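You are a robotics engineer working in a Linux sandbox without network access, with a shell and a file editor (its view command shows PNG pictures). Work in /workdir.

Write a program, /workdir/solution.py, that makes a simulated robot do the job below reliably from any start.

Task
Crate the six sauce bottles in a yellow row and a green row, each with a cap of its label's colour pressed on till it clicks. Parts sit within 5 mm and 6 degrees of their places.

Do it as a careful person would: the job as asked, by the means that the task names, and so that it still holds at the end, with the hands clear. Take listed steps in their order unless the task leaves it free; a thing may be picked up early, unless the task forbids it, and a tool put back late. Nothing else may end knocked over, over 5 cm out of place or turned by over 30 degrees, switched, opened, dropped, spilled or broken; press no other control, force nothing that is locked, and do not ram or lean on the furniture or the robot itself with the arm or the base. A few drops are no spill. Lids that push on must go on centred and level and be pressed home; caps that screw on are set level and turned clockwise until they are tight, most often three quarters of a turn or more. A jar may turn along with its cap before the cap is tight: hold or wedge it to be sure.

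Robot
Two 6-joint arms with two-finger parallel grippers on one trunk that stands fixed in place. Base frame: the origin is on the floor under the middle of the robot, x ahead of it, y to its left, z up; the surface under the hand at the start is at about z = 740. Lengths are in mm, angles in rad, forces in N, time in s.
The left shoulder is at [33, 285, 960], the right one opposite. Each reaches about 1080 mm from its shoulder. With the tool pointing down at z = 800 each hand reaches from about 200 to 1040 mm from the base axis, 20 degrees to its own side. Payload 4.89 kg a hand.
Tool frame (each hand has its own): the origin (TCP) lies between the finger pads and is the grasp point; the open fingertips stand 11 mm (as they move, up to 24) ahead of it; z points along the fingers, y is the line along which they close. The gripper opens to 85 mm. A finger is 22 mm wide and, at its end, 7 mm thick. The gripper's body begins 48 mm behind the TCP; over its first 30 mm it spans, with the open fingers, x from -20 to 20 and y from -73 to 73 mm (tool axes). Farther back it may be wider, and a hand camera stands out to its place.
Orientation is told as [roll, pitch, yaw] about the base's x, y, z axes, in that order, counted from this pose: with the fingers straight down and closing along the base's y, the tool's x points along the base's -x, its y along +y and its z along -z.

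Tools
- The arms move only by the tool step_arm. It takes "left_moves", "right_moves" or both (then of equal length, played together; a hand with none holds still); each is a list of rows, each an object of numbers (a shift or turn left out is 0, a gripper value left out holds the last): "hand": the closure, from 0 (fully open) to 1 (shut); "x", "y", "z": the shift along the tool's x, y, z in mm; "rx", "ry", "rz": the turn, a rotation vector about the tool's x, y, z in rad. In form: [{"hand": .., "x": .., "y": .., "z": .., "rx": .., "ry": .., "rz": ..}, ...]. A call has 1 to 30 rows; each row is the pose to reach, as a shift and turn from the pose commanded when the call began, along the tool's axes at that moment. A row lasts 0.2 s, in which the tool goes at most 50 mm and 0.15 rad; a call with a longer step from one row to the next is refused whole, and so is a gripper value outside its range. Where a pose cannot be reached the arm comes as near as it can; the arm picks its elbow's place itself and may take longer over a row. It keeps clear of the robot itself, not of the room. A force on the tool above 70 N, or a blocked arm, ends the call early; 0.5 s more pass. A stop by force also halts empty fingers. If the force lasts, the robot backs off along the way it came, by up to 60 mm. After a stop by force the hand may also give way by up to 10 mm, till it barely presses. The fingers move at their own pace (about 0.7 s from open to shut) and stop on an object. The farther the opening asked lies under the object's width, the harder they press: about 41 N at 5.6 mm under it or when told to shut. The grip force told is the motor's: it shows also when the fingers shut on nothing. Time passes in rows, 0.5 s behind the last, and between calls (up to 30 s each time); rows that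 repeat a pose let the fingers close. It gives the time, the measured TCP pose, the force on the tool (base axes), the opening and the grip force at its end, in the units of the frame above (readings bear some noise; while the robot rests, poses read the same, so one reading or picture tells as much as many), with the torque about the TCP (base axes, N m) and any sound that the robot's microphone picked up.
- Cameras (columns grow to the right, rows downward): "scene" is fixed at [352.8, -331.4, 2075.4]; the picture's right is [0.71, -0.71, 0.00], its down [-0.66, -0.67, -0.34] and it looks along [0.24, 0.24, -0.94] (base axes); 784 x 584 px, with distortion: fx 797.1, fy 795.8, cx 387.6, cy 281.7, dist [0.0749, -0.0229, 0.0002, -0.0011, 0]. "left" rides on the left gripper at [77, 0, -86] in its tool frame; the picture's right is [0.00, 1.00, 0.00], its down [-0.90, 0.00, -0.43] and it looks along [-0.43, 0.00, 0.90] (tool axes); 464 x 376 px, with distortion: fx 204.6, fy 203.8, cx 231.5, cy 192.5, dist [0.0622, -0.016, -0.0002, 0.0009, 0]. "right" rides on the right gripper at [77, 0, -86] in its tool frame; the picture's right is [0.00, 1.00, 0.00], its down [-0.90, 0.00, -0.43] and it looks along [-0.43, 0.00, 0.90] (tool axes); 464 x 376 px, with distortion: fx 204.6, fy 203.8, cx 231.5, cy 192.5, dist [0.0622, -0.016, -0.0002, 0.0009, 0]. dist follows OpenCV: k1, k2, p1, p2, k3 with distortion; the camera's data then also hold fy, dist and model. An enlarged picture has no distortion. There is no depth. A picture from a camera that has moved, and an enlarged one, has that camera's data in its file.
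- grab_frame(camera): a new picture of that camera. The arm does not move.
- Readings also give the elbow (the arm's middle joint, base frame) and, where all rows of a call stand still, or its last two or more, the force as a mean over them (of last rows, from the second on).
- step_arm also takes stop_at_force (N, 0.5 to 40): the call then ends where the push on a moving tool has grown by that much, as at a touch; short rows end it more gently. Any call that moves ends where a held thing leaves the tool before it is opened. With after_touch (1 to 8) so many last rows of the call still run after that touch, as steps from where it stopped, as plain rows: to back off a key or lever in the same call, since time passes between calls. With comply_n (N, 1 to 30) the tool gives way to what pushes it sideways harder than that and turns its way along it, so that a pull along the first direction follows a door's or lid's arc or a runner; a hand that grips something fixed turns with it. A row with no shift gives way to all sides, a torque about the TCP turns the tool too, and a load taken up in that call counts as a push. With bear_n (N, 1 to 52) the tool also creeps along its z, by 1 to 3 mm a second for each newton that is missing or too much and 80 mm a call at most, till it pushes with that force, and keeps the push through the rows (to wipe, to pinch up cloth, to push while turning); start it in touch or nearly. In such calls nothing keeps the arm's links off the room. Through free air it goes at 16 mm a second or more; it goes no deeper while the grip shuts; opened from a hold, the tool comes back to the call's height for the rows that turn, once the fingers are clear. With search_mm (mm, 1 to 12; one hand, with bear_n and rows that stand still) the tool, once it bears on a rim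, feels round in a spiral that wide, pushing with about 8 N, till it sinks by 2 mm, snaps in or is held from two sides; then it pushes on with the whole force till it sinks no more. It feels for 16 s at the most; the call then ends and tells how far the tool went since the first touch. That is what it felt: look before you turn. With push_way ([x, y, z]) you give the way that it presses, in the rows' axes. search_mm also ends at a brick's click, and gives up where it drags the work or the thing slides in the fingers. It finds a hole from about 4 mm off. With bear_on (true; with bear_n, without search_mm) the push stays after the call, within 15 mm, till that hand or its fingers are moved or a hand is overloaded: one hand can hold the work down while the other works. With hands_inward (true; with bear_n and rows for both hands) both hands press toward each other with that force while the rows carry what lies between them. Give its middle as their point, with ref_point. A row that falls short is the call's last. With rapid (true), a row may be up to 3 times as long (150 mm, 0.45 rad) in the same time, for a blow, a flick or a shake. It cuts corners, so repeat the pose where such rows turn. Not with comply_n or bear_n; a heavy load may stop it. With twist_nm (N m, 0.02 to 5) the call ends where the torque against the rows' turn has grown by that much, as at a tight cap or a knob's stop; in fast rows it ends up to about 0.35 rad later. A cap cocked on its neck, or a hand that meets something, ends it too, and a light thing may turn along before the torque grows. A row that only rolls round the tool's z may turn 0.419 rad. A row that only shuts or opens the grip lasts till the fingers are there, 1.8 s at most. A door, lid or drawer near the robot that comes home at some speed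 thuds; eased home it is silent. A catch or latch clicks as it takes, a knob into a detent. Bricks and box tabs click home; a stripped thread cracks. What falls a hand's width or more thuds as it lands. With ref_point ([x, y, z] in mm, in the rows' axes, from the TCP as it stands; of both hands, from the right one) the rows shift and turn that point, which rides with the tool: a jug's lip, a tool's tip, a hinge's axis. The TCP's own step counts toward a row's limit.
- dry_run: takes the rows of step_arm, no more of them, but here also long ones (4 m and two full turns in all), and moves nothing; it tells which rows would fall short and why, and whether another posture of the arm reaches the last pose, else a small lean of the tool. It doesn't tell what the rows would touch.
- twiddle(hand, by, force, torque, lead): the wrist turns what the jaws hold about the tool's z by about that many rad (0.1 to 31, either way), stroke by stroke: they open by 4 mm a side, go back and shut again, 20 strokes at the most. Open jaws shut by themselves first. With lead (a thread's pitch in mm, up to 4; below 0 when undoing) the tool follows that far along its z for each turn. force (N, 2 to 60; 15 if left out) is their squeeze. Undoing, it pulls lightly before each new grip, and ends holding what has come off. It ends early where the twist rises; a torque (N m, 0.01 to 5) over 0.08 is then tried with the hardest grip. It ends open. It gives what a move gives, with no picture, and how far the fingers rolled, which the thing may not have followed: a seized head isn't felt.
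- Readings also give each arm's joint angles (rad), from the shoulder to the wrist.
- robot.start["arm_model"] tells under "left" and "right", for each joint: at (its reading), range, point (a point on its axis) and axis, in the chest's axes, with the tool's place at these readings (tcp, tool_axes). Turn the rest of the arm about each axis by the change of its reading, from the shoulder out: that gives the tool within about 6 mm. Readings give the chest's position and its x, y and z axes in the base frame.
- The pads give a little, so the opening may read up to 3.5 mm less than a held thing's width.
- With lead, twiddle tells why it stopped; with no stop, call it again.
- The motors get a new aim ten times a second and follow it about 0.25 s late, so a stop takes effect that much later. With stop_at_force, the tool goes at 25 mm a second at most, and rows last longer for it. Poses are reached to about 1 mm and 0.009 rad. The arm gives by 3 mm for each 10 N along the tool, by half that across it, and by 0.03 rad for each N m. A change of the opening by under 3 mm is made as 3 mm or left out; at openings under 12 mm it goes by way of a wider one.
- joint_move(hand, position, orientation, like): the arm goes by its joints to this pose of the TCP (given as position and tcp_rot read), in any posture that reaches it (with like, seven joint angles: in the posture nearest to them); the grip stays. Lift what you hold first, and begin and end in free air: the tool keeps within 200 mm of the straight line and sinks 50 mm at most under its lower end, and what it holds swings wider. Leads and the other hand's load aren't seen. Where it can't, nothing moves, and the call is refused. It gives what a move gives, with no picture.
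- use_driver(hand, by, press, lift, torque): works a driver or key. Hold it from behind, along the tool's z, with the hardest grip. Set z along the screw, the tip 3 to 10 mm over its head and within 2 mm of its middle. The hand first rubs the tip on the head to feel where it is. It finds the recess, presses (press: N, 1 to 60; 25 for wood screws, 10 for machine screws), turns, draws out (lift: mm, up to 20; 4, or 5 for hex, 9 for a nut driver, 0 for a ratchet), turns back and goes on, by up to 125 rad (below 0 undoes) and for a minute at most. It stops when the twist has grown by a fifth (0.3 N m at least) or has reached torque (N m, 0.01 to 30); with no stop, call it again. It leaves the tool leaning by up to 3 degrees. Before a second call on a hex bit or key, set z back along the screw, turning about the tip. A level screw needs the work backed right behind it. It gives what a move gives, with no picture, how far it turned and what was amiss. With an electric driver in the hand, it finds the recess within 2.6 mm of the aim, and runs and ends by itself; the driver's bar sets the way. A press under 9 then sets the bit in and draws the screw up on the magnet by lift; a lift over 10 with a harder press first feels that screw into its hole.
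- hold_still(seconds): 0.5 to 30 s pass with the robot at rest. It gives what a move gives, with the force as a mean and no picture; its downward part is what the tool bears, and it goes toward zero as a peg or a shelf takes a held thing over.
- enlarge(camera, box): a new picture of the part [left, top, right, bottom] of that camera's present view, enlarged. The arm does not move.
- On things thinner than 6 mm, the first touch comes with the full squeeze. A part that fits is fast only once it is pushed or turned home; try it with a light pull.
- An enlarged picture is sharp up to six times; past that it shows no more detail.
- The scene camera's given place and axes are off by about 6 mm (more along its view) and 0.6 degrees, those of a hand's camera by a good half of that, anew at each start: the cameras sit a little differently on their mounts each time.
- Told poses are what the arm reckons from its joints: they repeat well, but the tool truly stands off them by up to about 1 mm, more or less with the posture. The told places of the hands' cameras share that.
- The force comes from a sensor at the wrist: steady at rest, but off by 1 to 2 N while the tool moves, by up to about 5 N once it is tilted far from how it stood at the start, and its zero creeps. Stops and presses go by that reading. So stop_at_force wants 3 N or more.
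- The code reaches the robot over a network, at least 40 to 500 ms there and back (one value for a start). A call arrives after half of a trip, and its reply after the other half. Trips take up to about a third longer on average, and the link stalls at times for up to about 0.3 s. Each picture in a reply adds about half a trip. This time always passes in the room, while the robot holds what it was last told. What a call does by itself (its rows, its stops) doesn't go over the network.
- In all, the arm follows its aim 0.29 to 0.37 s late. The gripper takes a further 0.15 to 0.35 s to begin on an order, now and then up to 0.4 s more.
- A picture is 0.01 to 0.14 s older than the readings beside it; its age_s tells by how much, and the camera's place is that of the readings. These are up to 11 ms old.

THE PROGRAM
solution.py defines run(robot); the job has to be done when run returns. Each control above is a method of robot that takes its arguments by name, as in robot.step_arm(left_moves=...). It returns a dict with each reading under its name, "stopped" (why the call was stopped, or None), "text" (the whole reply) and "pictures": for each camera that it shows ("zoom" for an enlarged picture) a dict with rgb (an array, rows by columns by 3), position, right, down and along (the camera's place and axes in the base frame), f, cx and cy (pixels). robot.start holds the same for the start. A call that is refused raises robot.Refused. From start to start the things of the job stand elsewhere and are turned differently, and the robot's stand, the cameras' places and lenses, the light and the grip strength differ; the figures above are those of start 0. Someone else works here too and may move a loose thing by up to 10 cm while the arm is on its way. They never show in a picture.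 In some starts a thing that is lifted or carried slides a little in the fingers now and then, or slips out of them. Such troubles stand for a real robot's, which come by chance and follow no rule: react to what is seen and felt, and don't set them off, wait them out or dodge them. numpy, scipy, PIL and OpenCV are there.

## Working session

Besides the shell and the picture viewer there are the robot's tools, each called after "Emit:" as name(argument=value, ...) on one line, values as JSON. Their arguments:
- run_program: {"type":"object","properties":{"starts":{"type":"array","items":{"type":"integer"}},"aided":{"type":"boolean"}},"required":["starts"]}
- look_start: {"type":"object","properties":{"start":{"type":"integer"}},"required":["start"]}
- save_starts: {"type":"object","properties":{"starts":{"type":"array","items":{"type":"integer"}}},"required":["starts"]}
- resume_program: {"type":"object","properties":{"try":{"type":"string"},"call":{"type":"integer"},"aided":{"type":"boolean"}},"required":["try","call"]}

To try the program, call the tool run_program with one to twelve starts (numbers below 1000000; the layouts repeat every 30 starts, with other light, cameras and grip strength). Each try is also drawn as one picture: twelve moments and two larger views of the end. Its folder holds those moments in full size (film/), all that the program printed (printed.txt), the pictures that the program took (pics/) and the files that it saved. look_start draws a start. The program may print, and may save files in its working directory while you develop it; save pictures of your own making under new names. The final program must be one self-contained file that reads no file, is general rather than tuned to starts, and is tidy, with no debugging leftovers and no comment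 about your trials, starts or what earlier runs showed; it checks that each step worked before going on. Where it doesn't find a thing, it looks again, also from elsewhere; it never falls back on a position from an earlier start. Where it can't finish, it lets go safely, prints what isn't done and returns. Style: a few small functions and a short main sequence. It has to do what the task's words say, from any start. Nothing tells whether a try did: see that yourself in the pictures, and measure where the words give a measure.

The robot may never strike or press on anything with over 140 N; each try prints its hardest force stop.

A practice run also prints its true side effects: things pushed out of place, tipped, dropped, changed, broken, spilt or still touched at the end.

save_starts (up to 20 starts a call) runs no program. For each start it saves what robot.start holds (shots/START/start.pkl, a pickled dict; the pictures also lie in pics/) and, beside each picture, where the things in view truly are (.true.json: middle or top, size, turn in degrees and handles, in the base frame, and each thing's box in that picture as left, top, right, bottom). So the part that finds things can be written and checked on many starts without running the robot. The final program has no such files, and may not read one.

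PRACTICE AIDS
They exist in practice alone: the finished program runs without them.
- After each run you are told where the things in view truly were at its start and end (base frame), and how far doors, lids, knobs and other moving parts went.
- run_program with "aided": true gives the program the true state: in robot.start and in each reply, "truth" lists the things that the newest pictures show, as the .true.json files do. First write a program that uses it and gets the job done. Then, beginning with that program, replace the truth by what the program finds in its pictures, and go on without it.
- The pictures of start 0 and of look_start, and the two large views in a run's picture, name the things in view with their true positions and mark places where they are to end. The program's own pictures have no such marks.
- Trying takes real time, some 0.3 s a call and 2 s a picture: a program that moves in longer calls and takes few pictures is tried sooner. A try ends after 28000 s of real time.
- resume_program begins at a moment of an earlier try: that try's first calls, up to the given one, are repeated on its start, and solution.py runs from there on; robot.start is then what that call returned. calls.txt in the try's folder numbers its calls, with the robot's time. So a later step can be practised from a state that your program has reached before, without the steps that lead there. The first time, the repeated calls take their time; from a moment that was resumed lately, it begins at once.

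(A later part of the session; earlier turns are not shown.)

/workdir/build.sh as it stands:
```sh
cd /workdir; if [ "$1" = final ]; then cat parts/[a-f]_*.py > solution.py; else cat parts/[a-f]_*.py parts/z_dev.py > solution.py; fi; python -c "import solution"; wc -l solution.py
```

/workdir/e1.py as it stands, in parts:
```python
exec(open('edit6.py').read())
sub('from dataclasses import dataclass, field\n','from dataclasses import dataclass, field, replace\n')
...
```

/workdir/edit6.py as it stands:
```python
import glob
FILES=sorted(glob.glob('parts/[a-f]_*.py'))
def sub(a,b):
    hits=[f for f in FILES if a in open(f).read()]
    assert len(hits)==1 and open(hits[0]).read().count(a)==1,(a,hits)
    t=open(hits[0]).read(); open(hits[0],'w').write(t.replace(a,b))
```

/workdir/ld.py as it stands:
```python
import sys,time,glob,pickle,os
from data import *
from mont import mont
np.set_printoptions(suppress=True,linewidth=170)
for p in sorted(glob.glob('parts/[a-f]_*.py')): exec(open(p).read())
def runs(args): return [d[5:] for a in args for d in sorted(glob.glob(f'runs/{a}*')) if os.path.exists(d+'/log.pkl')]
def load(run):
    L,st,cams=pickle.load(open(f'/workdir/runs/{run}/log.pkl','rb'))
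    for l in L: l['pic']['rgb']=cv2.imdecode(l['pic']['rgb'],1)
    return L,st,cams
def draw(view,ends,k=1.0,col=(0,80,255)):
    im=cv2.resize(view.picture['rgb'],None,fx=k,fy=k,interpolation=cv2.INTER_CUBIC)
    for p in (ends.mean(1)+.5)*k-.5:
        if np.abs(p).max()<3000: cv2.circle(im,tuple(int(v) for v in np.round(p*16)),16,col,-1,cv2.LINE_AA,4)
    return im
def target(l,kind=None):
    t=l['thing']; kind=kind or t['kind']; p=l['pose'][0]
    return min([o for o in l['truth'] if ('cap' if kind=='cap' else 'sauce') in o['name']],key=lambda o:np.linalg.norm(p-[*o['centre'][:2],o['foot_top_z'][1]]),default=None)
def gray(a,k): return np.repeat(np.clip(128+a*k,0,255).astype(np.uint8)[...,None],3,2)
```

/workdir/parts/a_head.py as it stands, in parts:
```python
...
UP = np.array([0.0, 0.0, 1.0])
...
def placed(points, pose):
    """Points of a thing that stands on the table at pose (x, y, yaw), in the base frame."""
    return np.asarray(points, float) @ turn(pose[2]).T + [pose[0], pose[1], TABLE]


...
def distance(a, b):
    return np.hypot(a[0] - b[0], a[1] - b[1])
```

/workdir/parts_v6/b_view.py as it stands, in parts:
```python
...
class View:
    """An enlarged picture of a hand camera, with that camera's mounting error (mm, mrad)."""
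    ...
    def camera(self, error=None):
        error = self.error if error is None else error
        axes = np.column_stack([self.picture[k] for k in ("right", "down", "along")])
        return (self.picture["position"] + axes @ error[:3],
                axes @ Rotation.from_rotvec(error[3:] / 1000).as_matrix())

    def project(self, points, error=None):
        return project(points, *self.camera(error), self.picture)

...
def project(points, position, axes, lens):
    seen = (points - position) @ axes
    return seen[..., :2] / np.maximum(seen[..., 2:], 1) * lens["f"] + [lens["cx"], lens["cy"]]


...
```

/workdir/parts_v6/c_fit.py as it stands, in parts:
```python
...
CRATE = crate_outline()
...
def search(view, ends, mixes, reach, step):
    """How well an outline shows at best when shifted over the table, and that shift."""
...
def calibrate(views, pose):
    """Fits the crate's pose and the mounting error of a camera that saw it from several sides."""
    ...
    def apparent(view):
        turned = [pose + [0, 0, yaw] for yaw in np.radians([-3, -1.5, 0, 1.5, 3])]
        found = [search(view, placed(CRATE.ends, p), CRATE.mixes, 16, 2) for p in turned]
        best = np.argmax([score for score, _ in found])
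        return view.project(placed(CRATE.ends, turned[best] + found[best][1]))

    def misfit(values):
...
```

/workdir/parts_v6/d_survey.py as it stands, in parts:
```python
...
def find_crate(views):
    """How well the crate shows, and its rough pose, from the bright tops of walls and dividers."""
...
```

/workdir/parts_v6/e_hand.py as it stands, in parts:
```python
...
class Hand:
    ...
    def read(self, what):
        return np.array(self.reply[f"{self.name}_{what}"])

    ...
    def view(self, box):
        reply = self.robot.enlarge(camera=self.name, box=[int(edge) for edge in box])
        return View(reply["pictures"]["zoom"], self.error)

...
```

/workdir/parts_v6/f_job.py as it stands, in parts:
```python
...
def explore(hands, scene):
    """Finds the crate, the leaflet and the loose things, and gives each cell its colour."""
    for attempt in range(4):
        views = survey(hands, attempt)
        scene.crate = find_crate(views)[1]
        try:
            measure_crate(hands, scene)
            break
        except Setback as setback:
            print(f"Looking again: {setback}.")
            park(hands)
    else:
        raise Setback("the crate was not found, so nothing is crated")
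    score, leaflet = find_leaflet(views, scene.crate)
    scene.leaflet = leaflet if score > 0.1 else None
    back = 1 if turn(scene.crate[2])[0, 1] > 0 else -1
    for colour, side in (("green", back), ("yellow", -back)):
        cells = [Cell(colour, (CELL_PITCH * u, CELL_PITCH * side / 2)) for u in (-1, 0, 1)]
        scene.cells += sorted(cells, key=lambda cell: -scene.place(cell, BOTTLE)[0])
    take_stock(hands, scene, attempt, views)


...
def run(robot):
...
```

```bash
cd /workdir && python - <<'EOF'
exec(open('edit6.py').read())
sub('''        turned = [pose + [0, 0, yaw] for yaw in np.radians([-3, -1.5, 0, 1.5, 3])]
        found = [search(view, placed(CRATE.ends, p), CRATE.mixes, 16, 2) for p in turned]
        best = np.argmax([score for score, _ in found])
        return view.project(placed(CRATE.ends, turned[best] + found[best][1]))
''','''        trials = [placed(CRATE.ends + z * UP, pose + [0, 0, yaw])
                  for z, yaw in product(range(-24, 25, 8), np.radians([-3, -1.5, 0, 1.5, 3]))]
        found = [search(view, ends, CRATE.mixes, 20, 2) for ends in trials]
        best = np.argmax([score for score, _ in found])
        return view.project(trials[best] + found[best][1])
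''')
EOF
cat > ev_err2.py <<'EOF'
exec(open('replay.py').read())
from multiprocessing import Pool
def load24(run):
    Z=[]
    for f in sorted(glob.glob(f'runs/{run}/pics/*_zoom.png'))[:24]:
        j=json.load(open(f[:-3]+'json')); p={k:(np.array(v) if isinstance(v,list) else v) for k,v in j.items()}
        p['rgb']=np.array(Image.open(f).convert('RGB')); Z.append(p)
    return Z
def told(p,true_err,want):
    """the picture as it would be told if the mounting error were `want`"""
    pos,axes=View({**p,'rgb':p['rgb'][:4,:4]},true_err).camera()
    a=axes@Rotation.from_rotvec(want[3:]/1000).as_matrix().T
    return {**p,'position':pos-a@want[:3],'right':a[:,0],'down':a[:,1],'along':a[:,2]}
OLD={(r,h):(s,v) for r,h,s0,s,v in pickle.load(open('err.pkl','rb'))}
SIG=np.array([2.2,2.3,3.9,4,3.7,4.7])
def one(run):
    Z=load24(run); rng=np.random.default_rng(int(run.split('start')[1])); out=[]
    s0,p=find_crate([View(q,np.zeros(6)) for q in Z[:16]]); cal=[]
    for h in (0,1):
        t0=time.process_time(); s,v=calibrate([View(q,np.zeros(6)) for q in Z[16+4*h:20+4*h]],p); cal.append(v)
        out.append(('real',run,h,s,v,OLD[run,h],time.process_time()-t0))
    if run=='037_start164': return out
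    want=[rng.normal(0,2.5,6)*SIG for h in (0,1)]
    hand=lambda i:(i//2)%2 if i<16 else (i-16)//4
    Y=[told(q,cal[hand(i)][3:],want[hand(i)]) for i,q in enumerate(Z)]
    s0,p=find_crate([View(q,np.zeros(6)) for q in Y[:16]])
    for h in (0,1):
        s,v=calibrate([View(q,np.zeros(6)) for q in Y[16+4*h:20+4*h]],p)
        out.append(('syn',run,h,s,v,(want[h],cal[h],s0,p),0))
    return out
if __name__=='__main__':
    R=sorted({r for r,h in OLD}); cv2.setNumThreads(1)
    with Pool(2) as P: res=[x for r in P.map(one,R) for x in r]
    pickle.dump(res,open('err2.pkl','wb'))
    real=[x for x in res if x[0]=='real']
    print('time',np.mean([x[6] for x in real]))
    print('real: lowest',[(x[1],x[2],round(x[3],2)) for x in sorted(real,key=lambda x:x[3])[:4]])
    print('164',[(round(x[3],2),x[4].round(1)) for x in real if '164' in x[1]])
    D=np.array([x[4]-x[5][1] for x in real if x[5][0]>.65]); print('change vs old max',abs(D).max(0).round(2))
    syn=[x for x in res if x[0]=='syn']; bad=[x for x in syn if x[3]<.65]
    print('synthetic 2.5 sigma: failed',len(bad),'of',len(syn))
    for x in bad: print('  ',x[1],x[2],round(x[3],2),x[5][0].round(0),'rough',round(x[5][2],2),(x[5][3]-x[5][1][:3]).round(2))
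    G=np.array([np.r_[x[4][:2]-x[5][1][:2],x[4][3:]-x[5][0]] for x in syn if x[3]>=.65]); print('err rms',G.std(0).round(2),'max',abs(G).max(0).round(1))
EOF
time python ev_err2.py
```

```text
Still running in the background as job /tmp/bash_jobs.1000/75b4a2c2f5a0 (pid 11191).
```

```bash
J=/tmp/bash_jobs.1000/75b4a2c2f5a0; for i in $(seq 1 55); do [ -f $J/rc ] && break; sleep 10; done; cat $J/rc $J/stdout $J/stderr; pgrep -af ev_err2
```

```text
0
time 3.4865566015625
real: lowest [('037_start164', 1, np.float64(0.01)), ('021_start124', 0, np.float64(0.81)), ('030_start149', 0, np.float64(0.82)), ('023_start138', 0, np.float64(0.83))]
164 [(np.float64(0.91), array([614.9,  60.6,  -1.4,  -1.1,  -3. ,  14.6,   7.5,   5. ,   0.1])), (np.float64(0.01), array([597. ,  59.4,  -1.5,  -2.1,   3.3, -20.4,   0.6,  -2.5,  25.8]))]
change vs old max [0.02 0.02 0.   0.29 0.3  0.04 0.96 0.95 0.57]
synthetic 2.5 sigma: failed 22 of 142
   018_start102 1 0.46 [ -0.   7. -19.  21.  17. -17.] rough 0.41 [-21.61  -4.09  -0.  ]
   018_start103 1 0.5 [ -4.  -3. -21.   9. -14. -15.] rough 0.37 [ -2.16 -10.51   0.01]
   018_start105 0 0.0 [-0.  7. 19. -1. -2. 12.] rough 0.18 [-193.81 -639.77   -1.13]
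   018_start105 1 0.0 [  0.   5.  16.   6.  10. -27.] rough 0.18 [-194.29 -638.93   -1.13]
   018_start107 1 0.16 [-3.  9. -4. -6. 16. 15.] rough 0.32 [20.88 -1.99  0.05]
   018_start108 0 0.0 [ 16.   0.  20. -12.   6.  13.] rough 0.26 [ 174.02 -551.38   -0.11]
   018_start108 1 0.0 [-11.  -1.   7.  25.  -3.  11.] rough 0.26 [ 174.51 -551.57   -0.11]
   021_start125 0 0.62 [-14. -16.  -2.  -4.  -8.  -6.] rough 0.5 [14.74 15.36  0.01]
   021_start125 1 0.65 [ -3.  -8. -10. -11. -18. -18.] rough 0.5 [15.41 18.1   0.01]
   021_start133 0 0.31 [ -8.   1. -11. -12.  13.   9.] rough 0.31 [-6.19 66.82  0.01]
   021_start133 1 0.3 [ -5. -11.  11.  11.   0.  -6.] rough 0.31 [-6.68 66.35  0.01]
   023_start138 0 0.0 [ -9.  -4. -13. -11. -12.  11.] rough 0.28 [ 258.06 -530.17   -1.68]
   023_start138 1 0.0 [ -2.   2. -13.  -5.  12.   2.] rough 0.28 [ 258.27 -530.79   -1.68]
   030_start148 1 0.62 [-10. -16. -10.  -3.  -9.  26.] rough 0.32 [11.21  9.67  0.03]
   030_start151 0 0.24 [-11.  -7. -11.  13. -15.  12.] rough 0.58 [-11.49  -2.09   0.01]
   030_start156 0 0.32 [ -1.   0. -10. -15.  -1.   1.] rough 0.3 [23.16 25.42  1.61]
   030_start156 1 0.15 [  3.  10.  15. -12. -13.   7.] rough 0.3 [21.76 25.57  1.61]
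   030_start159 0 0.33 [-4. -7.  8. -3.  9.  1.] rough 0.26 [-2.19 65.26 -0.  ]
   030_start159 1 0.39 [ -3.   1.  10. -12.  -1. -22.] rough 0.26 [-2.47 65.53  0.  ]
   037_start165 1 0.31 [-10.  -3. -22.   8.  -1.  19.] rough 0.46 [ -8.35 -14.46  -0.03]
   037_start169 0 0.0 [ 5. -1. 15. 11.  2.  6.] rough 0.31 [ 294.52 -639.93    1.55]
   037_start169 1 0.0 [-2. -8.  7. -7. -4. -6.] rough 0.31 [ 293.73 -639.35    1.55]
err rms [0.19 0.13 0.42 0.21 0.05 0.68 0.89 0.47] max [2.1 1.4 4.  1.4 0.4 4.3 6.3 2.8]

real	9m48.156s
user	17m20.411s
sys	1m59.185s
```

```bash
cd /workdir && cat > ev_err3.py <<'EOF'
__name__='x'
exec(open('ev_err2.py').read())
CAL={(x[1],x[2]):x[4] for x in pickle.load(open('err2.pkl','rb')) if x[0]=='real'}
def one(run):
    Z=load24(run)[:16]; rng=np.random.default_rng(int(run.split('start')[1])); out=[]
    cal=[CAL[run,h] for h in (0,1)]
    if '164' in run: cal[1]=np.r_[cal[0][:3],np.zeros(6)]
    want=[rng.normal(0,2.5,6)*SIG for h in (0,1)]
    for tag,Y in (('real',Z),('syn',[told(q,cal[(i//2)%2][3:],want[(i//2)%2]) for i,q in enumerate(Z)])):
        V=[View(q,np.zeros(6)) for q in Y]; r=[]
        for vs in (V,[v for i,v in enumerate(V) if (i//2)%2==0],[v for i,v in enumerate(V) if (i//2)%2==1]):
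            s,p=find_crate(vs); r.append((s,distance(p,cal[0]),abs((p[2]-cal[0][2]+np.pi/2)%np.pi-np.pi/2)))
        out.append((tag,run,r))
    return out
import __main__; __main__.one=one; one.__module__='__main__'
R=sorted({r for r,h in OLD}); cv2.setNumThreads(1)
with Pool(2) as P: res=[x for r in P.map(one,R) for x in r]
for tag in ('real','syn'):
    A=np.array([r for t,_,r in res if t==tag]); ok=(A[...,1]<28)&(A[...,2]<0.08)
    best=A[:,:,0].argmax(1); b2=A[:,1:,0].argmax(1)+1; n=np.arange(len(A))
    print(tag,len(A),'ok both/left/right',ok.sum(0),'best of 3',ok[n,best].sum(),'best of l,r',ok[n,b2].sum(),'any',ok.any(1).sum(),'dist p50,p95 (both)',np.percentile(A[ok[:,0],0,1],[50,95,100]).round(1),'(best l,r)',np.percentile(A[n,b2,1][ok[n,b2]],[50,95,100]).round(1))
EOF
time timeout 560 python ev_err3.py
```

```text
real 72 ok both/left/right [72 72 72] best of 3 72 best of l,r 72 any 72 dist p50,p95 (both) [ 3.7  7.5 13.3] (best l,r) [ 3.7  9.3 10.9]
syn 72 ok both/left/right [64 67 67] best of 3 72 best of l,r 72 any 72 dist p50,p95 (both) [ 9.4 20.1 21.3] (best l,r) [ 8.9 18.7 22.3]
real	2m53.052s
user	5m39.311s
sys	0m2.051s
```

```bash
cd /workdir && python - <<'EOF'
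exec(open('edit6.py').read())
sub('''        scene.crate = find_crate(views)[1]
        try:''','''        # Each camera is asked by itself, since the two may disagree till they are calibrated.
        answers = [find_crate([view for view in views if view.error is hand.error]) for hand in hands]
        scene.crate = max(answers, key=lambda answer: answer[0])[1]
        try:''')
sub('search(view, ends, CRATE.mixes, 20, 2) for ends in trials','search(view, ends, CRATE.mixes, 35, 2.5) for ends in trials')
t=open('ev_err2.py').read()
t=t.replace("def one(run):","def rough(Y): return max((find_crate([View(q,np.zeros(6)) for i,q in enumerate(Y[:16]) if (i//2)%2==h]) for h in (0,1)),key=lambda a:a[0])\ndef one(run):")
t=t.replace("find_crate([View(q,np.zeros(6)) for q in Z[:16]])","rough(Z)").replace("find_crate([View(q,np.zeros(6)) for q in Y[:16]])","rough(Y)").replace("'err2.pkl'","'err4.pkl'")
open('ev_err4.py','w').write(t)
EOF
OMP_NUM_THREADS=1 OPENBLAS_NUM_THREADS=1 python ev_err4.py
```

```text
Still running in the background as job /tmp/bash_jobs.1000/c38241079b6b (pid 11394).
```

```bash
J=/tmp/bash_jobs.1000/c38241079b6b; cat $J/stdout $J/stderr
```

```text
time 6.097720779069448
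real: lowest [('037_start164', 1, np.float64(0.08)), ('021_start124', 0, np.float64(0.81)), ('030_start149', 0, np.float64(0.82)), ('023_start138', 0, np.float64(0.83))]
164 [(np.float64(0.91), array([614.9,  60.6,  -1.4,  -1.2,  -3. ,  14.6,   7.4,   5.2,  -0.2])), (np.float64(0.08), array([576. ,  55.2,  -1.4,   0.5,   3.9, -24.9,  -2.1,  -1.1, -28.7]))]
change vs old max [0.02 0.02 3.14 0.33 0.33 0.04 1.06 1.03 0.84]
synthetic 2.5 sigma: failed 0 of 142
err rms [0.01 0.01 0.21 0.18 0.02 0.57 0.67 0.4 ] max [0.  0.  0.5 0.4 0.1 1.2 1.7 1.1]
```

```bash
cd /workdir && sh build.sh final && awk 'length>120{print "long: "FNR}' solution.py; cp solution.py solution_v7.py && rm -rf parts_v7 && cp -r parts parts_v7; diff solution_v6.py solution.py
```

```text
1100 solution.py
303,304c303,305
<         turned = [pose + [0, 0, yaw] for yaw in np.radians([-3, -1.5, 0, 1.5, 3])]
<         found = [search(view, placed(CRATE.ends, p), CRATE.mixes, 16, 2) for p in turned]
---
>         trials = [placed(CRATE.ends + z * UP, pose + [0, 0, yaw])
>                   for z, yaw in product(range(-24, 25, 8), np.radians([-3, -1.5, 0, 1.5, 3]))]
>         found = [search(view, ends, CRATE.mixes, 35, 2.5) for ends in trials]
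306c307
<         return view.project(placed(CRATE.ends, turned[best] + found[best][1]))
---
>         return view.project(trials[best] + found[best][1])
774c775,777
<         scene.crate = find_crate(views)[1]
---
>         # Each camera is asked by itself, since the two may disagree till they are calibrated.
>         answers = [find_crate([view for view in views if view.error is hand.error]) for hand in hands]
>         scene.crate = max(answers, key=lambda answer: answer[0])[1]
```

Emit:
run_program(starts=[164,172,173,174,175,176,177,178,179,180,181,182])

```text
start 164: the program ran to its end; ended at 530 s after 302 calls; force stops 0; side effects: none; picture: runs/038_start164/film.png
truly, at the start (base frame, mm): bottle crate middle [615.0, 62.0, 781.0], turned 99.0 degrees; yellow label sauce bottle middle [374.0, 100.0, 830.0], turned 121.0 degrees; yellow label sauce bottle middle [691.0, -152.0, 830.0], turned 27.0 degrees; yellow label sauce bottle middle [414.0, 321.0, 830.0], turned -70.0 degrees; green label sauce bottle middle [680.0, -256.0, 830.0], turned 53.0 degrees; green label sauce bottle middle [460.0, 187.0, 830.0], turned 5.0 degrees; green label sauce bottle middle [763.0, 80.0, 830.0], turned 72.0 degrees; yellow bottle cap middle [548.0, 232.0, 748.0], turned -161.0 degrees; yellow bottle cap middle [757.0, 177.0, 748.0], turned 9.0 degrees; yellow bottle cap middle [561.0, -269.0, 748.0], turned -78.0 degrees; green bottle cap middle [557.0, 381.0, 748.0], turned -22.0 degrees; green bottle cap middle [609.0, 285.0, 748.0], turned -79.0 degrees; green bottle cap middle [480.0, -6.0, 748.0], turned -12.0 degrees
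truly, at the end (base frame, mm): bottle crate middle [615.0, 62.0, 781.0], turned 99.0 degrees; yellow label sauce bottle middle [583.0, 57.0, 838.0], turned 132.0 degrees; yellow label sauce bottle middle [572.0, 122.0, 838.0], turned 51.0 degrees; yellow label sauce bottle middle [592.0, -8.0, 838.0], turned -77.0 degrees; green label sauce bottle middle [657.0, 2.0, 838.0], turned 73.0 degrees; green label sauce bottle middle [646.0, 67.0, 838.0], turned -9.0 degrees; green label sauce bottle middle [637.0, 134.0, 838.0], turned 57.0 degrees; yellow bottle cap middle [572.0, 122.0, 923.0], turned -140.0 degrees; yellow bottle cap middle [583.0, 57.0, 923.0], turned -6.0 degrees; yellow bottle cap middle [592.0, -8.0, 923.0], turned -42.0 degrees; green bottle cap middle [657.0, 2.0, 923.0], turned -68.0 degrees; green bottle cap middle [646.0, 67.0, 923.0], turned -111.0 degrees; green bottle cap middle [637.0, 134.0, 923.0], turned 3.0 degrees

start 172: the program ran to its end; ended at 574 s after 335 calls; force stops 0; side effects: none; picture: runs/038_start172/film.png
truly, at the start (base frame, mm): bottle crate middle [594.0, 24.0, 781.0], turned 5.0 degrees; yellow label sauce bottle middle [576.0, 202.0, 830.0], turned -37.0 degrees; yellow label sauce bottle middle [598.0, -131.0, 830.0], turned -71.0 degrees; yellow label sauce bottle middle [672.0, 260.0, 830.0], turned -173.0 degrees; green label sauce bottle middle [833.0, -219.0, 830.0], turned 16.0 degrees; green label sauce bottle middle [760.0, 395.0, 830.0], turned 178.0 degrees; green label sauce bottle middle [600.0, -311.0, 830.0], turned 72.0 degrees; yellow bottle cap middle [466.0, 221.0, 748.0], turned -50.0 degrees; yellow bottle cap middle [687.0, -119.0, 748.0], turned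 -60.0 degrees; yellow bottle cap middle [533.0, 323.0, 748.0], turned -14.0 degrees; green bottle cap middle [362.0, 46.0, 748.0], turned -170.0 degrees; green bottle cap middle [410.0, 347.0, 748.0], turned -82.0 degrees; green bottle cap middle [748.0, -237.0, 748.0], turned -66.0 degrees; leaflet middle [875.0, 111.0, 873.0], turned -88.0 degrees
truly, at the end (base frame, mm): bottle crate middle [594.0, 24.0, 781.0], turned 5.0 degrees; yellow label sauce bottle middle [589.0, 59.0, 838.0], turned -48.0 degrees; yellow label sauce bottle middle [525.0, 53.0, 838.0], turned -63.0 degrees; yellow label sauce bottle middle [657.0, 64.0, 838.0], turned 151.0 degrees; green label sauce bottle middle [531.0, -14.0, 838.0], turned 45.0 degrees; green label sauce bottle middle [662.0, -1.0, 838.0], turned 145.0 degrees; green label sauce bottle middle [597.0, -8.0, 838.0], turned 98.0 degrees; yellow bottle cap middle [589.0, 59.0, 923.0], turned -59.0 degrees; yellow bottle cap middle [525.0, 53.0, 923.0], turned -55.0 degrees; yellow bottle cap middle [657.0, 64.0, 923.0], turned -57.0 degrees; green bottle cap middle [597.0, -8.0, 923.0], turned -158.0 degrees; green bottle cap middle [531.0, -14.0, 923.0], turned 164.0 degrees; green bottle cap middle [662.0, -1.0, 923.0], turned -50.0 degrees
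Setback with a green cap: it has moved.

start 173: the program ran to its end; ended at 519 s after 303 calls; force stops 0; side effects: none; picture: runs/038_start173/film.png
truly, at the start (base frame, mm): bottle crate middle [691.0, -8.0, 781.0], turned -92.0 degrees; yellow label sauce bottle middle [587.0, 253.0, 830.0], turned -91.0 degrees; yellow label sauce bottle middle [798.0, -193.0, 830.0], turned 81.0 degrees; yellow label sauce bottle middle [501.0, 269.0, 830.0], turned 110.0 degrees; green label sauce bottle middle [545.0, -352.0, 830.0], turned -144.0 degrees; green label sauce bottle middle [665.0, 195.0, 830.0], turned 176.0 degrees; green label sauce bottle middle [748.0, -342.0, 830.0], turned 9.0 degrees; yellow bottle cap middle [628.0, 383.0, 748.0], turned 123.0 degrees; yellow bottle cap middle [492.0, 130.0, 748.0], turned 16.0 degrees; yellow bottle cap middle [546.0, -26.0, 748.0], turned 97.0 degrees; green bottle cap middle [583.0, 46.0, 748.0], turned -85.0 degrees; green bottle cap middle [460.0, -112.0, 748.0], turned 129.0 degrees; green bottle cap middle [480.0, -223.0, 748.0], turned -42.0 degrees
truly, at the end (base frame, mm): bottle crate middle [691.0, -8.0, 781.0], turned -92.0 degrees; yellow label sauce bottle middle [658.0, -6.0, 838.0], turned -125.0 degrees; yellow label sauce bottle middle [655.0, -74.0, 838.0], turned 109.0 degrees; yellow label sauce bottle middle [659.0, 60.0, 838.0], turned 98.0 degrees; green label sauce bottle middle [727.0, 56.0, 838.0], turned -117.0 degrees; green label sauce bottle middle [721.0, -75.0, 838.0], turned 130.0 degrees; green label sauce bottle middle [724.0, -9.0, 838.0], turned 63.0 degrees; yellow bottle cap middle [659.0, 60.0, 923.0], turned 80.0 degrees; yellow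 bottle cap middle [658.0, -6.0, 923.0], turned 0.0 degrees; yellow bottle cap middle [655.0, -74.0, 923.0], turned 103.0 degrees; green bottle cap middle [721.0, -75.0, 923.0], turned -131.0 degrees; green bottle cap middle [724.0, -9.0, 923.0], turned 137.0 degrees; green bottle cap middle [727.0, 56.0, 923.0], turned -16.0 degrees

start 174: the program ran to its end; ended at 494 s after 301 calls; force stops 0; side effects: none; picture: runs/038_start174/film.png
truly, at the start (base frame, mm): bottle crate middle [630.0, -50.0, 781.0], turned -90.0 degrees; yellow label sauce bottle middle [496.0, 148.0, 830.0], turned 90.0 degrees; yellow label sauce bottle middle [533.0, -443.0, 830.0], turned 11.0 degrees; yellow label sauce bottle middle [664.0, 249.0, 830.0], turned 176.0 degrees; green label sauce bottle middle [562.0, -261.0, 830.0], turned 12.0 degrees; green label sauce bottle middle [746.0, -70.0, 830.0], turned 86.0 degrees; green label sauce bottle middle [718.0, -229.0, 830.0], turned 170.0 degrees; yellow bottle cap middle [653.0, 342.0, 748.0], turned 143.0 degrees; yellow bottle cap middle [508.0, -187.0, 748.0], turned -121.0 degrees; yellow bottle cap middle [516.0, -111.0, 748.0], turned -163.0 degrees; green bottle cap middle [643.0, 126.0, 748.0], turned -66.0 degrees; green bottle cap middle [522.0, 236.0, 748.0], turned -177.0 degrees; green bottle cap middle [471.0, 4.0, 748.0], turned 157.0 degrees; leaflet middle [898.0, -42.0, 873.0], turned -92.0 degrees
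truly, at the end (base frame, mm): bottle crate middle [630.0, -50.0, 781.0], turned -90.0 degrees; yellow label sauce bottle middle [597.0, -114.0, 838.0], turned 80.0 degrees; yellow label sauce bottle middle [597.0, 16.0, 838.0], turned 52.0 degrees; yellow label sauce bottle middle [598.0, -48.0, 838.0], turned 150.0 degrees; green label sauce bottle middle [663.0, 15.0, 838.0], turned 28.0 degrees; green label sauce bottle middle [663.0, -116.0, 838.0], turned 115.0 degrees; green label sauce bottle middle [663.0, -52.0, 838.0], turned -159.0 degrees; yellow bottle cap middle [597.0, 16.0, 923.0], turned 114.0 degrees; yellow bottle cap middle [598.0, -48.0, 923.0], turned -99.0 degrees; yellow bottle cap middle [597.0, -114.0, 923.0], turned -133.0 degrees; green bottle cap middle [663.0, -116.0, 923.0], turned -67.0 degrees; green bottle cap middle [663.0, -52.0, 923.0], turned -160.0 degrees; green bottle cap middle [663.0, 15.0, 923.0], turned 152.0 degrees

start 175: the program ran to its end; ended at 551 s after 306 calls; force stops 0; side effects: none; picture: runs/038_start175/film.png
truly, at the start (base frame, mm): bottle crate middle [697.0, 21.0, 781.0], turned 9.0 degrees; yellow label sauce bottle middle [426.0, 9.0, 830.0], turned 17.0 degrees; yellow label sauce bottle middle [644.0, -226.0, 830.0], turned -102.0 degrees; yellow label sauce bottle middle [717.0, 178.0, 830.0], turned -66.0 degrees; green label sauce bottle middle [527.0, -274.0, 830.0], turned -3.0 degrees; green label sauce bottle middle [744.0, 280.0, 830.0], turned 91.0 degrees; green label sauce bottle middle [733.0, -145.0, 830.0], turned 129.0 degrees; yellow bottle cap middle [493.0, -126.0, 748.0], turned 106.0 degrees; yellow bottle cap middle [466.0, 186.0, 748.0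], turned 149.0 degrees; yellow bottle cap middle [559.0, -161.0, 748.0], turned -53.0 degrees; green bottle cap middle [558.0, 209.0, 748.0], turned -112.0 degrees; green bottle cap middle [427.0, -149.0, 748.0], turned -11.0 degrees; green bottle cap middle [807.0, -159.0, 748.0], turned 176.0 degrees; leaflet middle [955.0, -34.0, 873.0], turned -88.0 degrees
truly, at the end (base frame, mm): bottle crate middle [697.0, 21.0, 781.0], turned 9.0 degrees; yellow label sauce bottle middle [627.0, 44.0, 838.0], turned 34.0 degrees; yellow label sauce bottle middle [691.0, 54.0, 838.0], turned -68.0 degrees; yellow label sauce bottle middle [758.0, 65.0, 838.0], turned -88.0 degrees; green label sauce bottle middle [703.0, -11.0, 838.0], turned 15.0 degrees; green label sauce bottle middle [768.0, -1.0, 838.0], turned 71.0 degrees; green label sauce bottle middle [637.0, -23.0, 838.0], turned 141.0 degrees; yellow bottle cap middle [691.0, 54.0, 923.0], turned 126.0 degrees; yellow bottle cap middle [627.0, 44.0, 923.0], turned 145.0 degrees; yellow bottle cap middle [758.0, 65.0, 923.0], turned -30.0 degrees; green bottle cap middle [768.0, -1.0, 923.0], turned -120.0 degrees; green bottle cap middle [637.0, -23.0, 923.0], turned -12.0 degrees; green bottle cap middle [703.0, -11.0, 923.0], turned -170.0 degrees

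start 176: the program ran to its end; ended at 538 s after 302 calls; force stops 0; side effects: none; picture: runs/038_start176/film.png
truly, at the start (base frame, mm): bottle crate middle [630.0, -50.0, 781.0], turned -90.0 degrees; yellow label sauce bottle middle [621.0, 329.0, 830.0], turned -67.0 degrees; yellow label sauce bottle middle [548.0, -246.0, 830.0], turned -64.0 degrees; yellow label sauce bottle middle [717.0, 237.0, 830.0], turned -26.0 degrees; green label sauce bottle middle [802.0, -338.0, 830.0], turned 30.0 degrees; green label sauce bottle middle [764.0, 99.0, 830.0], turned -100.0 degrees; green label sauce bottle middle [758.0, -83.0, 830.0], turned 145.0 degrees; yellow bottle cap middle [598.0, 182.0, 748.0], turned -86.0 degrees; yellow bottle cap middle [585.0, 110.0, 748.0], turned -157.0 degrees; yellow bottle cap middle [476.0, 161.0, 748.0], turned -89.0 degrees; green bottle cap middle [472.0, -96.0, 748.0], turned 21.0 degrees; green bottle cap middle [445.0, -167.0, 748.0], turned -66.0 degrees; green bottle cap middle [347.0, -43.0, 748.0], turned 5.0 degrees; leaflet middle [915.0, -70.0, 873.0], turned -91.0 degrees
truly, at the end (base frame, mm): bottle crate middle [630.0, -50.0, 781.0], turned -90.0 degrees; yellow label sauce bottle middle [596.0, 18.0, 838.0], turned -94.0 degrees; yellow label sauce bottle middle [597.0, -116.0, 838.0], turned -36.0 degrees; yellow label sauce bottle middle [597.0, -48.0, 838.0], turned -52.0 degrees; green label sauce bottle middle [663.0, 16.0, 838.0], turned 59.0 degrees; green label sauce bottle middle [662.0, -48.0, 838.0], turned -129.0 degrees; green label sauce bottle middle [662.0, -116.0, 838.0], turned 176.0 degrees; yellow bottle cap middle [597.0, -48.0, 923.0], turned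 -86.0 degrees; yellow bottle cap middle [597.0, -116.0, 923.0], turned -126.0 degrees; yellow bottle cap middle [596.0, 18.0, 923.0], turned -94.0 degrees; green bottle cap middle [662.0, -48.0, 923.0], turned 29.0 degrees; green bottle cap middle [663.0, 16.0, 923.0], turned -49.0 degrees; green bottle cap middle [662.0, -116.0, 923.0], turned 9.0 degrees

start 177: the program ran to its end; ended at 574 s after 336 calls; force stops 0; side effects: none; picture: runs/038_start177/film.png
truly, at the start (base frame, mm): bottle crate middle [653.0, 56.0, 781.0], turned 156.0 degrees; yellow label sauce bottle middle [382.0, 214.0, 830.0], turned 43.0 degrees; yellow label sauce bottle middle [762.0, -304.0, 830.0], turned 148.0 degrees; yellow label sauce bottle middle [585.0, 276.0, 830.0], turned -41.0 degrees; green label sauce bottle middle [533.0, -177.0, 830.0], turned -76.0 degrees; green label sauce bottle middle [438.0, 333.0, 830.0], turned -172.0 degrees; green label sauce bottle middle [387.0, -121.0, 830.0], turned -137.0 degrees; yellow bottle cap middle [632.0, 420.0, 748.0], turned -44.0 degrees; yellow bottle cap middle [395.0, 72.0, 748.0], turned -100.0 degrees; yellow bottle cap middle [651.0, -129.0, 748.0], turned -66.0 degrees; green bottle cap middle [479.0, -44.0, 748.0], turned -12.0 degrees; green bottle cap middle [478.0, -286.0, 748.0], turned 81.0 degrees; green bottle cap middle [759.0, -104.0, 748.0], turned 139.0 degrees; leaflet middle [908.0, -19.0, 873.0], turned -88.0 degrees
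truly, at the end (base frame, mm): bottle crate middle [653.0, 56.0, 781.0], turned 156.0 degrees; yellow label sauce bottle middle [580.0, 54.0, 838.0], turned 11.0 degrees; yellow label sauce bottle middle [700.0, -1.0, 838.0], turned 171.0 degrees; yellow label sauce bottle middle [641.0, 26.0, 838.0], turned -89.0 degrees; green label sauce bottle middle [666.0, 87.0, 838.0], turned -93.0 degrees; green label sauce bottle middle [725.0, 60.0, 838.0], turned 173.0 degrees; green label sauce bottle middle [606.0, 113.0, 838.0], turned -165.0 degrees; yellow bottle cap middle [700.0, -1.0, 923.0], turned -108.0 degrees; yellow bottle cap middle [580.0, 54.0, 923.0], turned -119.0 degrees; yellow bottle cap middle [641.0, 26.0, 923.0], turned -69.0 degrees; green bottle cap middle [666.0, 87.0, 923.0], turned 4.0 degrees; green bottle cap middle [725.0, 60.0, 923.0], turned 84.0 degrees; green bottle cap middle [606.0, 113.0, 923.0], turned 174.0 degrees
Setback with a green cap: it is not in the fingers.

start 178: the program ran to its end; ended at 521 s after 305 calls; force stops 0; side effects: none; picture: runs/038_start178/film.png
truly, at the start (base frame, mm): bottle crate middle [613.0, -25.0, 781.0], turned 121.0 degrees; yellow label sauce bottle middle [546.0, 318.0, 830.0], turned 51.0 degrees; yellow label sauce bottle middle [684.0, -296.0, 830.0], turned 27.0 degrees; yellow label sauce bottle middle [764.0, 214.0, 830.0], turned -176.0 degrees; green label sauce bottle middle [575.0, -207.0, 830.0], turned -92.0 degrees; green label sauce bottle middle [736.0, 328.0, 830.0], turned 3.0 degrees; green label sauce bottle middle [370.0, -152.0, 830.0], turned 133.0 degrees; yellow bottle cap middle [442.0, 79.0, 748.0], turned -28.0 degrees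; yellow bottle cap middle [392.0, -60.0, 748.0], turned 150.0 degrees; yellow bottle cap middle [697.0, -207.0, 748.0], turned -139.0 degrees; green bottle cap middle [443.0, 180.0, 748.0], turned 18.0 degrees; green bottle cap middle [602.0, 184.0, 748.0], turned 115.0 degrees; green bottle cap middle [555.0, -342.0, 748.0], turned 1.0 degrees; leaflet middle [871.0, -46.0, 873.0], turned -90.0 degrees
truly, at the end (base frame, mm): bottle crate middle [613.0, -25.0, 781.0], turned 121.0 degrees; yellow label sauce bottle middle [584.0, -41.0, 838.0], turned 52.0 degrees; yellow label sauce bottle middle [618.0, -100.0, 838.0], turned 46.0 degrees; yellow label sauce bottle middle [549.0, 15.0, 838.0], turned -170.0 degrees; green label sauce bottle middle [641.0, -9.0, 838.0], turned -34.0 degrees; green label sauce bottle middle [674.0, -63.0, 838.0], turned -27.0 degrees; green label sauce bottle middle [608.0, 48.0, 838.0], turned 178.0 degrees; yellow bottle cap middle [618.0, -100.0, 923.0], turned 1.0 degrees; yellow bottle cap middle [549.0, 15.0, 923.0], turned 174.0 degrees; yellow bottle cap middle [584.0, -41.0, 923.0], turned -61.0 degrees; green bottle cap middle [674.0, -63.0, 923.0], turned 11.0 degrees; green bottle cap middle [608.0, 48.0, 923.0], turned 119.0 degrees; green bottle cap middle [641.0, -9.0, 923.0], turned 72.0 degrees

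start 179: the program ran to its end; ended at 552 s after 305 calls; force stops 0; side effects: none; picture: runs/038_start179/film.png
truly, at the start (base frame, mm): bottle crate middle [629.0, -81.0, 781.0], turned -91.0 degrees; yellow label sauce bottle middle [560.0, 153.0, 830.0], turned -33.0 degrees; yellow label sauce bottle middle [586.0, -380.0, 830.0], turned -33.0 degrees; yellow label sauce bottle middle [755.0, -29.0, 830.0], turned -80.0 degrees; green label sauce bottle middle [708.0, -477.0, 830.0], turned -74.0 degrees; green label sauce bottle middle [734.0, 291.0, 830.0], turned 34.0 degrees; green label sauce bottle middle [634.0, -279.0, 830.0], turned 89.0 degrees; yellow bottle cap middle [663.0, 205.0, 748.0], turned -155.0 degrees; yellow bottle cap middle [416.0, -74.0, 748.0], turned -163.0 degrees; yellow bottle cap middle [428.0, 38.0, 748.0], turned -149.0 degrees; green bottle cap middle [513.0, -159.0, 748.0], turned 136.0 degrees; green bottle cap middle [470.0, 129.0, 748.0], turned 178.0 degrees; green bottle cap middle [470.0, -238.0, 748.0], turned 68.0 degrees
truly, at the end (base frame, mm): bottle crate middle [629.0, -81.0, 781.0], turned -91.0 degrees; yellow label sauce bottle middle [596.0, -80.0, 838.0], turned -48.0 degrees; yellow label sauce bottle middle [596.0, -15.0, 838.0], turned -2.0 degrees; yellow label sauce bottle middle [593.0, -147.0, 838.0], turned -68.0 degrees; green label sauce bottle middle [663.0, -17.0, 838.0], turned -36.0 degrees; green label sauce bottle middle [662.0, -81.0, 838.0], turned -10.0 degrees; green label sauce bottle middle [661.0, -149.0, 838.0], turned 129.0 degrees; yellow bottle cap middle [596.0, -15.0, 923.0], turned -174.0 degrees; yellow bottle cap middle [593.0,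 -147.0, 923.0], turned -164.0 degrees; yellow bottle cap middle [596.0, -80.0, 923.0], turned -144.0 degrees; green bottle cap middle [661.0, -149.0, 923.0], turned 175.0 degrees; green bottle cap middle [662.0, -81.0, 923.0], turned 143.0 degrees; green bottle cap middle [663.0, -17.0, 923.0], turned 93.0 degrees

start 180: the program ran to its end; ended at 510 s after 303 calls; force stops 0; side effects: none; picture: runs/038_start180/film.png
truly, at the start (base frame, mm): bottle crate middle [752.0, -21.0, 781.0], turned -14.0 degrees; yellow label sauce bottle middle [760.0, 387.0, 830.0], turned 141.0 degrees; yellow label sauce bottle middle [759.0, -189.0, 830.0], turned -141.0 degrees; yellow label sauce bottle middle [711.0, 188.0, 830.0], turned -3.0 degrees; green label sauce bottle middle [565.0, -335.0, 830.0], turned 119.0 degrees; green label sauce bottle middle [838.0, 198.0, 830.0], turned 84.0 degrees; green label sauce bottle middle [742.0, -315.0, 830.0], turned 179.0 degrees; yellow bottle cap middle [505.0, 109.0, 748.0], turned -52.0 degrees; yellow bottle cap middle [548.0, -179.0, 748.0], turned 2.0 degrees; yellow bottle cap middle [648.0, -206.0, 748.0], turned -5.0 degrees; green bottle cap middle [489.0, 30.0, 748.0], turned -40.0 degrees; green bottle cap middle [577.0, -116.0, 748.0], turned -159.0 degrees; green bottle cap middle [833.0, -293.0, 748.0], turned -153.0 degrees
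truly, at the end (base frame, mm): bottle crate middle [752.0, -21.0, 781.0], turned -14.0 degrees; yellow label sauce bottle middle [745.0, -53.0, 838.0], turned 79.0 degrees; yellow label sauce bottle middle [809.0, -69.0, 838.0], turned -119.0 degrees; yellow label sauce bottle middle [680.0, -36.0, 838.0], turned -35.0 degrees; green label sauce bottle middle [824.0, -6.0, 838.0], turned 138.0 degrees; green label sauce bottle middle [759.0, 12.0, 838.0], turned 70.0 degrees; green label sauce bottle middle [696.0, 27.0, 838.0], turned -170.0 degrees; yellow bottle cap middle [680.0, -36.0, 923.0], turned -71.0 degrees; yellow bottle cap middle [745.0, -53.0, 923.0], turned 4.0 degrees; yellow bottle cap middle [809.0, -69.0, 923.0], turned 0.0 degrees; green bottle cap middle [696.0, 27.0, 923.0], turned -30.0 degrees; green bottle cap middle [759.0, 12.0, 923.0], turned -158.0 degrees; green bottle cap middle [824.0, -6.0, 923.0], turned -134.0 degrees

start 181: the program ran to its end; ended at 571 s after 300 calls; force stops 0; side effects: none; picture: runs/038_start181/film.png
truly, at the start (base frame, mm): bottle crate middle [657.0, -94.0, 781.0], turned -90.0 degrees; yellow label sauce bottle middle [736.0, 117.0, 830.0], turned 139.0 degrees; yellow label sauce bottle middle [540.0, -299.0, 830.0], turned -160.0 degrees; yellow label sauce bottle middle [865.0, 235.0, 830.0], turned -58.0 degrees; green label sauce bottle middle [507.0, -198.0, 830.0], turned -45.0 degrees; green label sauce bottle middle [635.0, 101.0, 830.0], turned 86.0 degrees; green label sauce bottle middle [658.0, -323.0, 830.0], turned 19.0 degrees; yellow bottle cap middle [661.0, 240.0, 748.0], turned -95.0 degrees; yellow bottle cap middle [535.0, -14.0, 748.0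], turned 97.0 degrees; yellow bottle cap middle [772.0, -293.0, 748.0], turned 157.0 degrees; green bottle cap middle [445.0, -338.0, 748.0], turned 134.0 degrees; green bottle cap middle [798.0, -138.0, 748.0], turned -22.0 degrees; green bottle cap middle [445.0, -53.0, 748.0], turned -146.0 degrees
truly, at the end (base frame, mm): bottle crate middle [657.0, -94.0, 781.0], turned -90.0 degrees; yellow label sauce bottle middle [623.0, -92.0, 838.0], turned 120.0 degrees; yellow label sauce bottle middle [624.0, -28.0, 838.0], turned -139.0 degrees; yellow label sauce bottle middle [623.0, -158.0, 838.0], turned -91.0 degrees; green label sauce bottle middle [690.0, -94.0, 838.0], turned -14.0 degrees; green label sauce bottle middle [690.0, -160.0, 838.0], turned 97.0 degrees; green label sauce bottle middle [689.0, -28.0, 838.0], turned 42.0 degrees; yellow bottle cap middle [623.0, -92.0, 923.0], turned -121.0 degrees; yellow bottle cap middle [623.0, -158.0, 923.0], turned 64.0 degrees; yellow bottle cap middle [624.0, -28.0, 923.0], turned -162.0 degrees; green bottle cap middle [689.0, -28.0, 923.0], turned -176.0 degrees; green bottle cap middle [690.0, -160.0, 923.0], turned -20.0 degrees; green bottle cap middle [690.0, -94.0, 923.0], turned -133.0 degrees

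start 182: the program ran to its end; ended at 540 s after 304 calls; force stops 0; side effects: none; picture: runs/038_start182/film.png
truly, at the start (base frame, mm): bottle crate middle [601.0, 120.0, 781.0], turned -79.0 degrees; yellow label sauce bottle middle [777.0, 372.0, 830.0], turned -31.0 degrees; yellow label sauce bottle middle [759.0, -222.0, 830.0], turned 70.0 degrees; yellow label sauce bottle middle [517.0, 483.0, 830.0], turned -55.0 degrees; green label sauce bottle middle [580.0, -99.0, 830.0], turned -121.0 degrees; green label sauce bottle middle [366.0, 270.0, 830.0], turned -46.0 degrees; green label sauce bottle middle [704.0, -131.0, 830.0], turned -93.0 degrees; yellow bottle cap middle [377.0, 66.0, 748.0], turned -168.0 degrees; yellow bottle cap middle [733.0, 75.0, 748.0], turned -124.0 degrees; yellow bottle cap middle [635.0, 304.0, 748.0], turned 173.0 degrees; green bottle cap middle [474.0, 15.0, 748.0], turned -89.0 degrees; green bottle cap middle [557.0, -188.0, 748.0], turned 29.0 degrees; green bottle cap middle [419.0, -37.0, 748.0], turned -96.0 degrees
truly, at the end (base frame, mm): bottle crate middle [601.0, 120.0, 781.0], turned -79.0 degrees; yellow label sauce bottle middle [567.0, 115.0, 838.0], turned -58.0 degrees; yellow label sauce bottle middle [555.0, 180.0, 838.0], turned 104.0 degrees; yellow label sauce bottle middle [580.0, 50.0, 838.0], turned -83.0 degrees; green label sauce bottle middle [620.0, 193.0, 838.0], turned -129.0 degrees; green label sauce bottle middle [645.0, 63.0, 838.0], turned -52.0 degrees; green label sauce bottle middle [633.0, 128.0, 838.0], turned -44.0 degrees; yellow bottle cap middle [580.0, 50.0, 923.0], turned -156.0 degrees; yellow bottle cap middle [555.0, 180.0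, 923.0], turned -3.0 degrees; yellow bottle cap middle [567.0, 115.0, 923.0], turned -146.0 degrees; green bottle cap middle [620.0, 193.0, 923.0], turned -73.0 degrees; green bottle cap middle [645.0, 63.0, 923.0], turned 73.0 degrees
```

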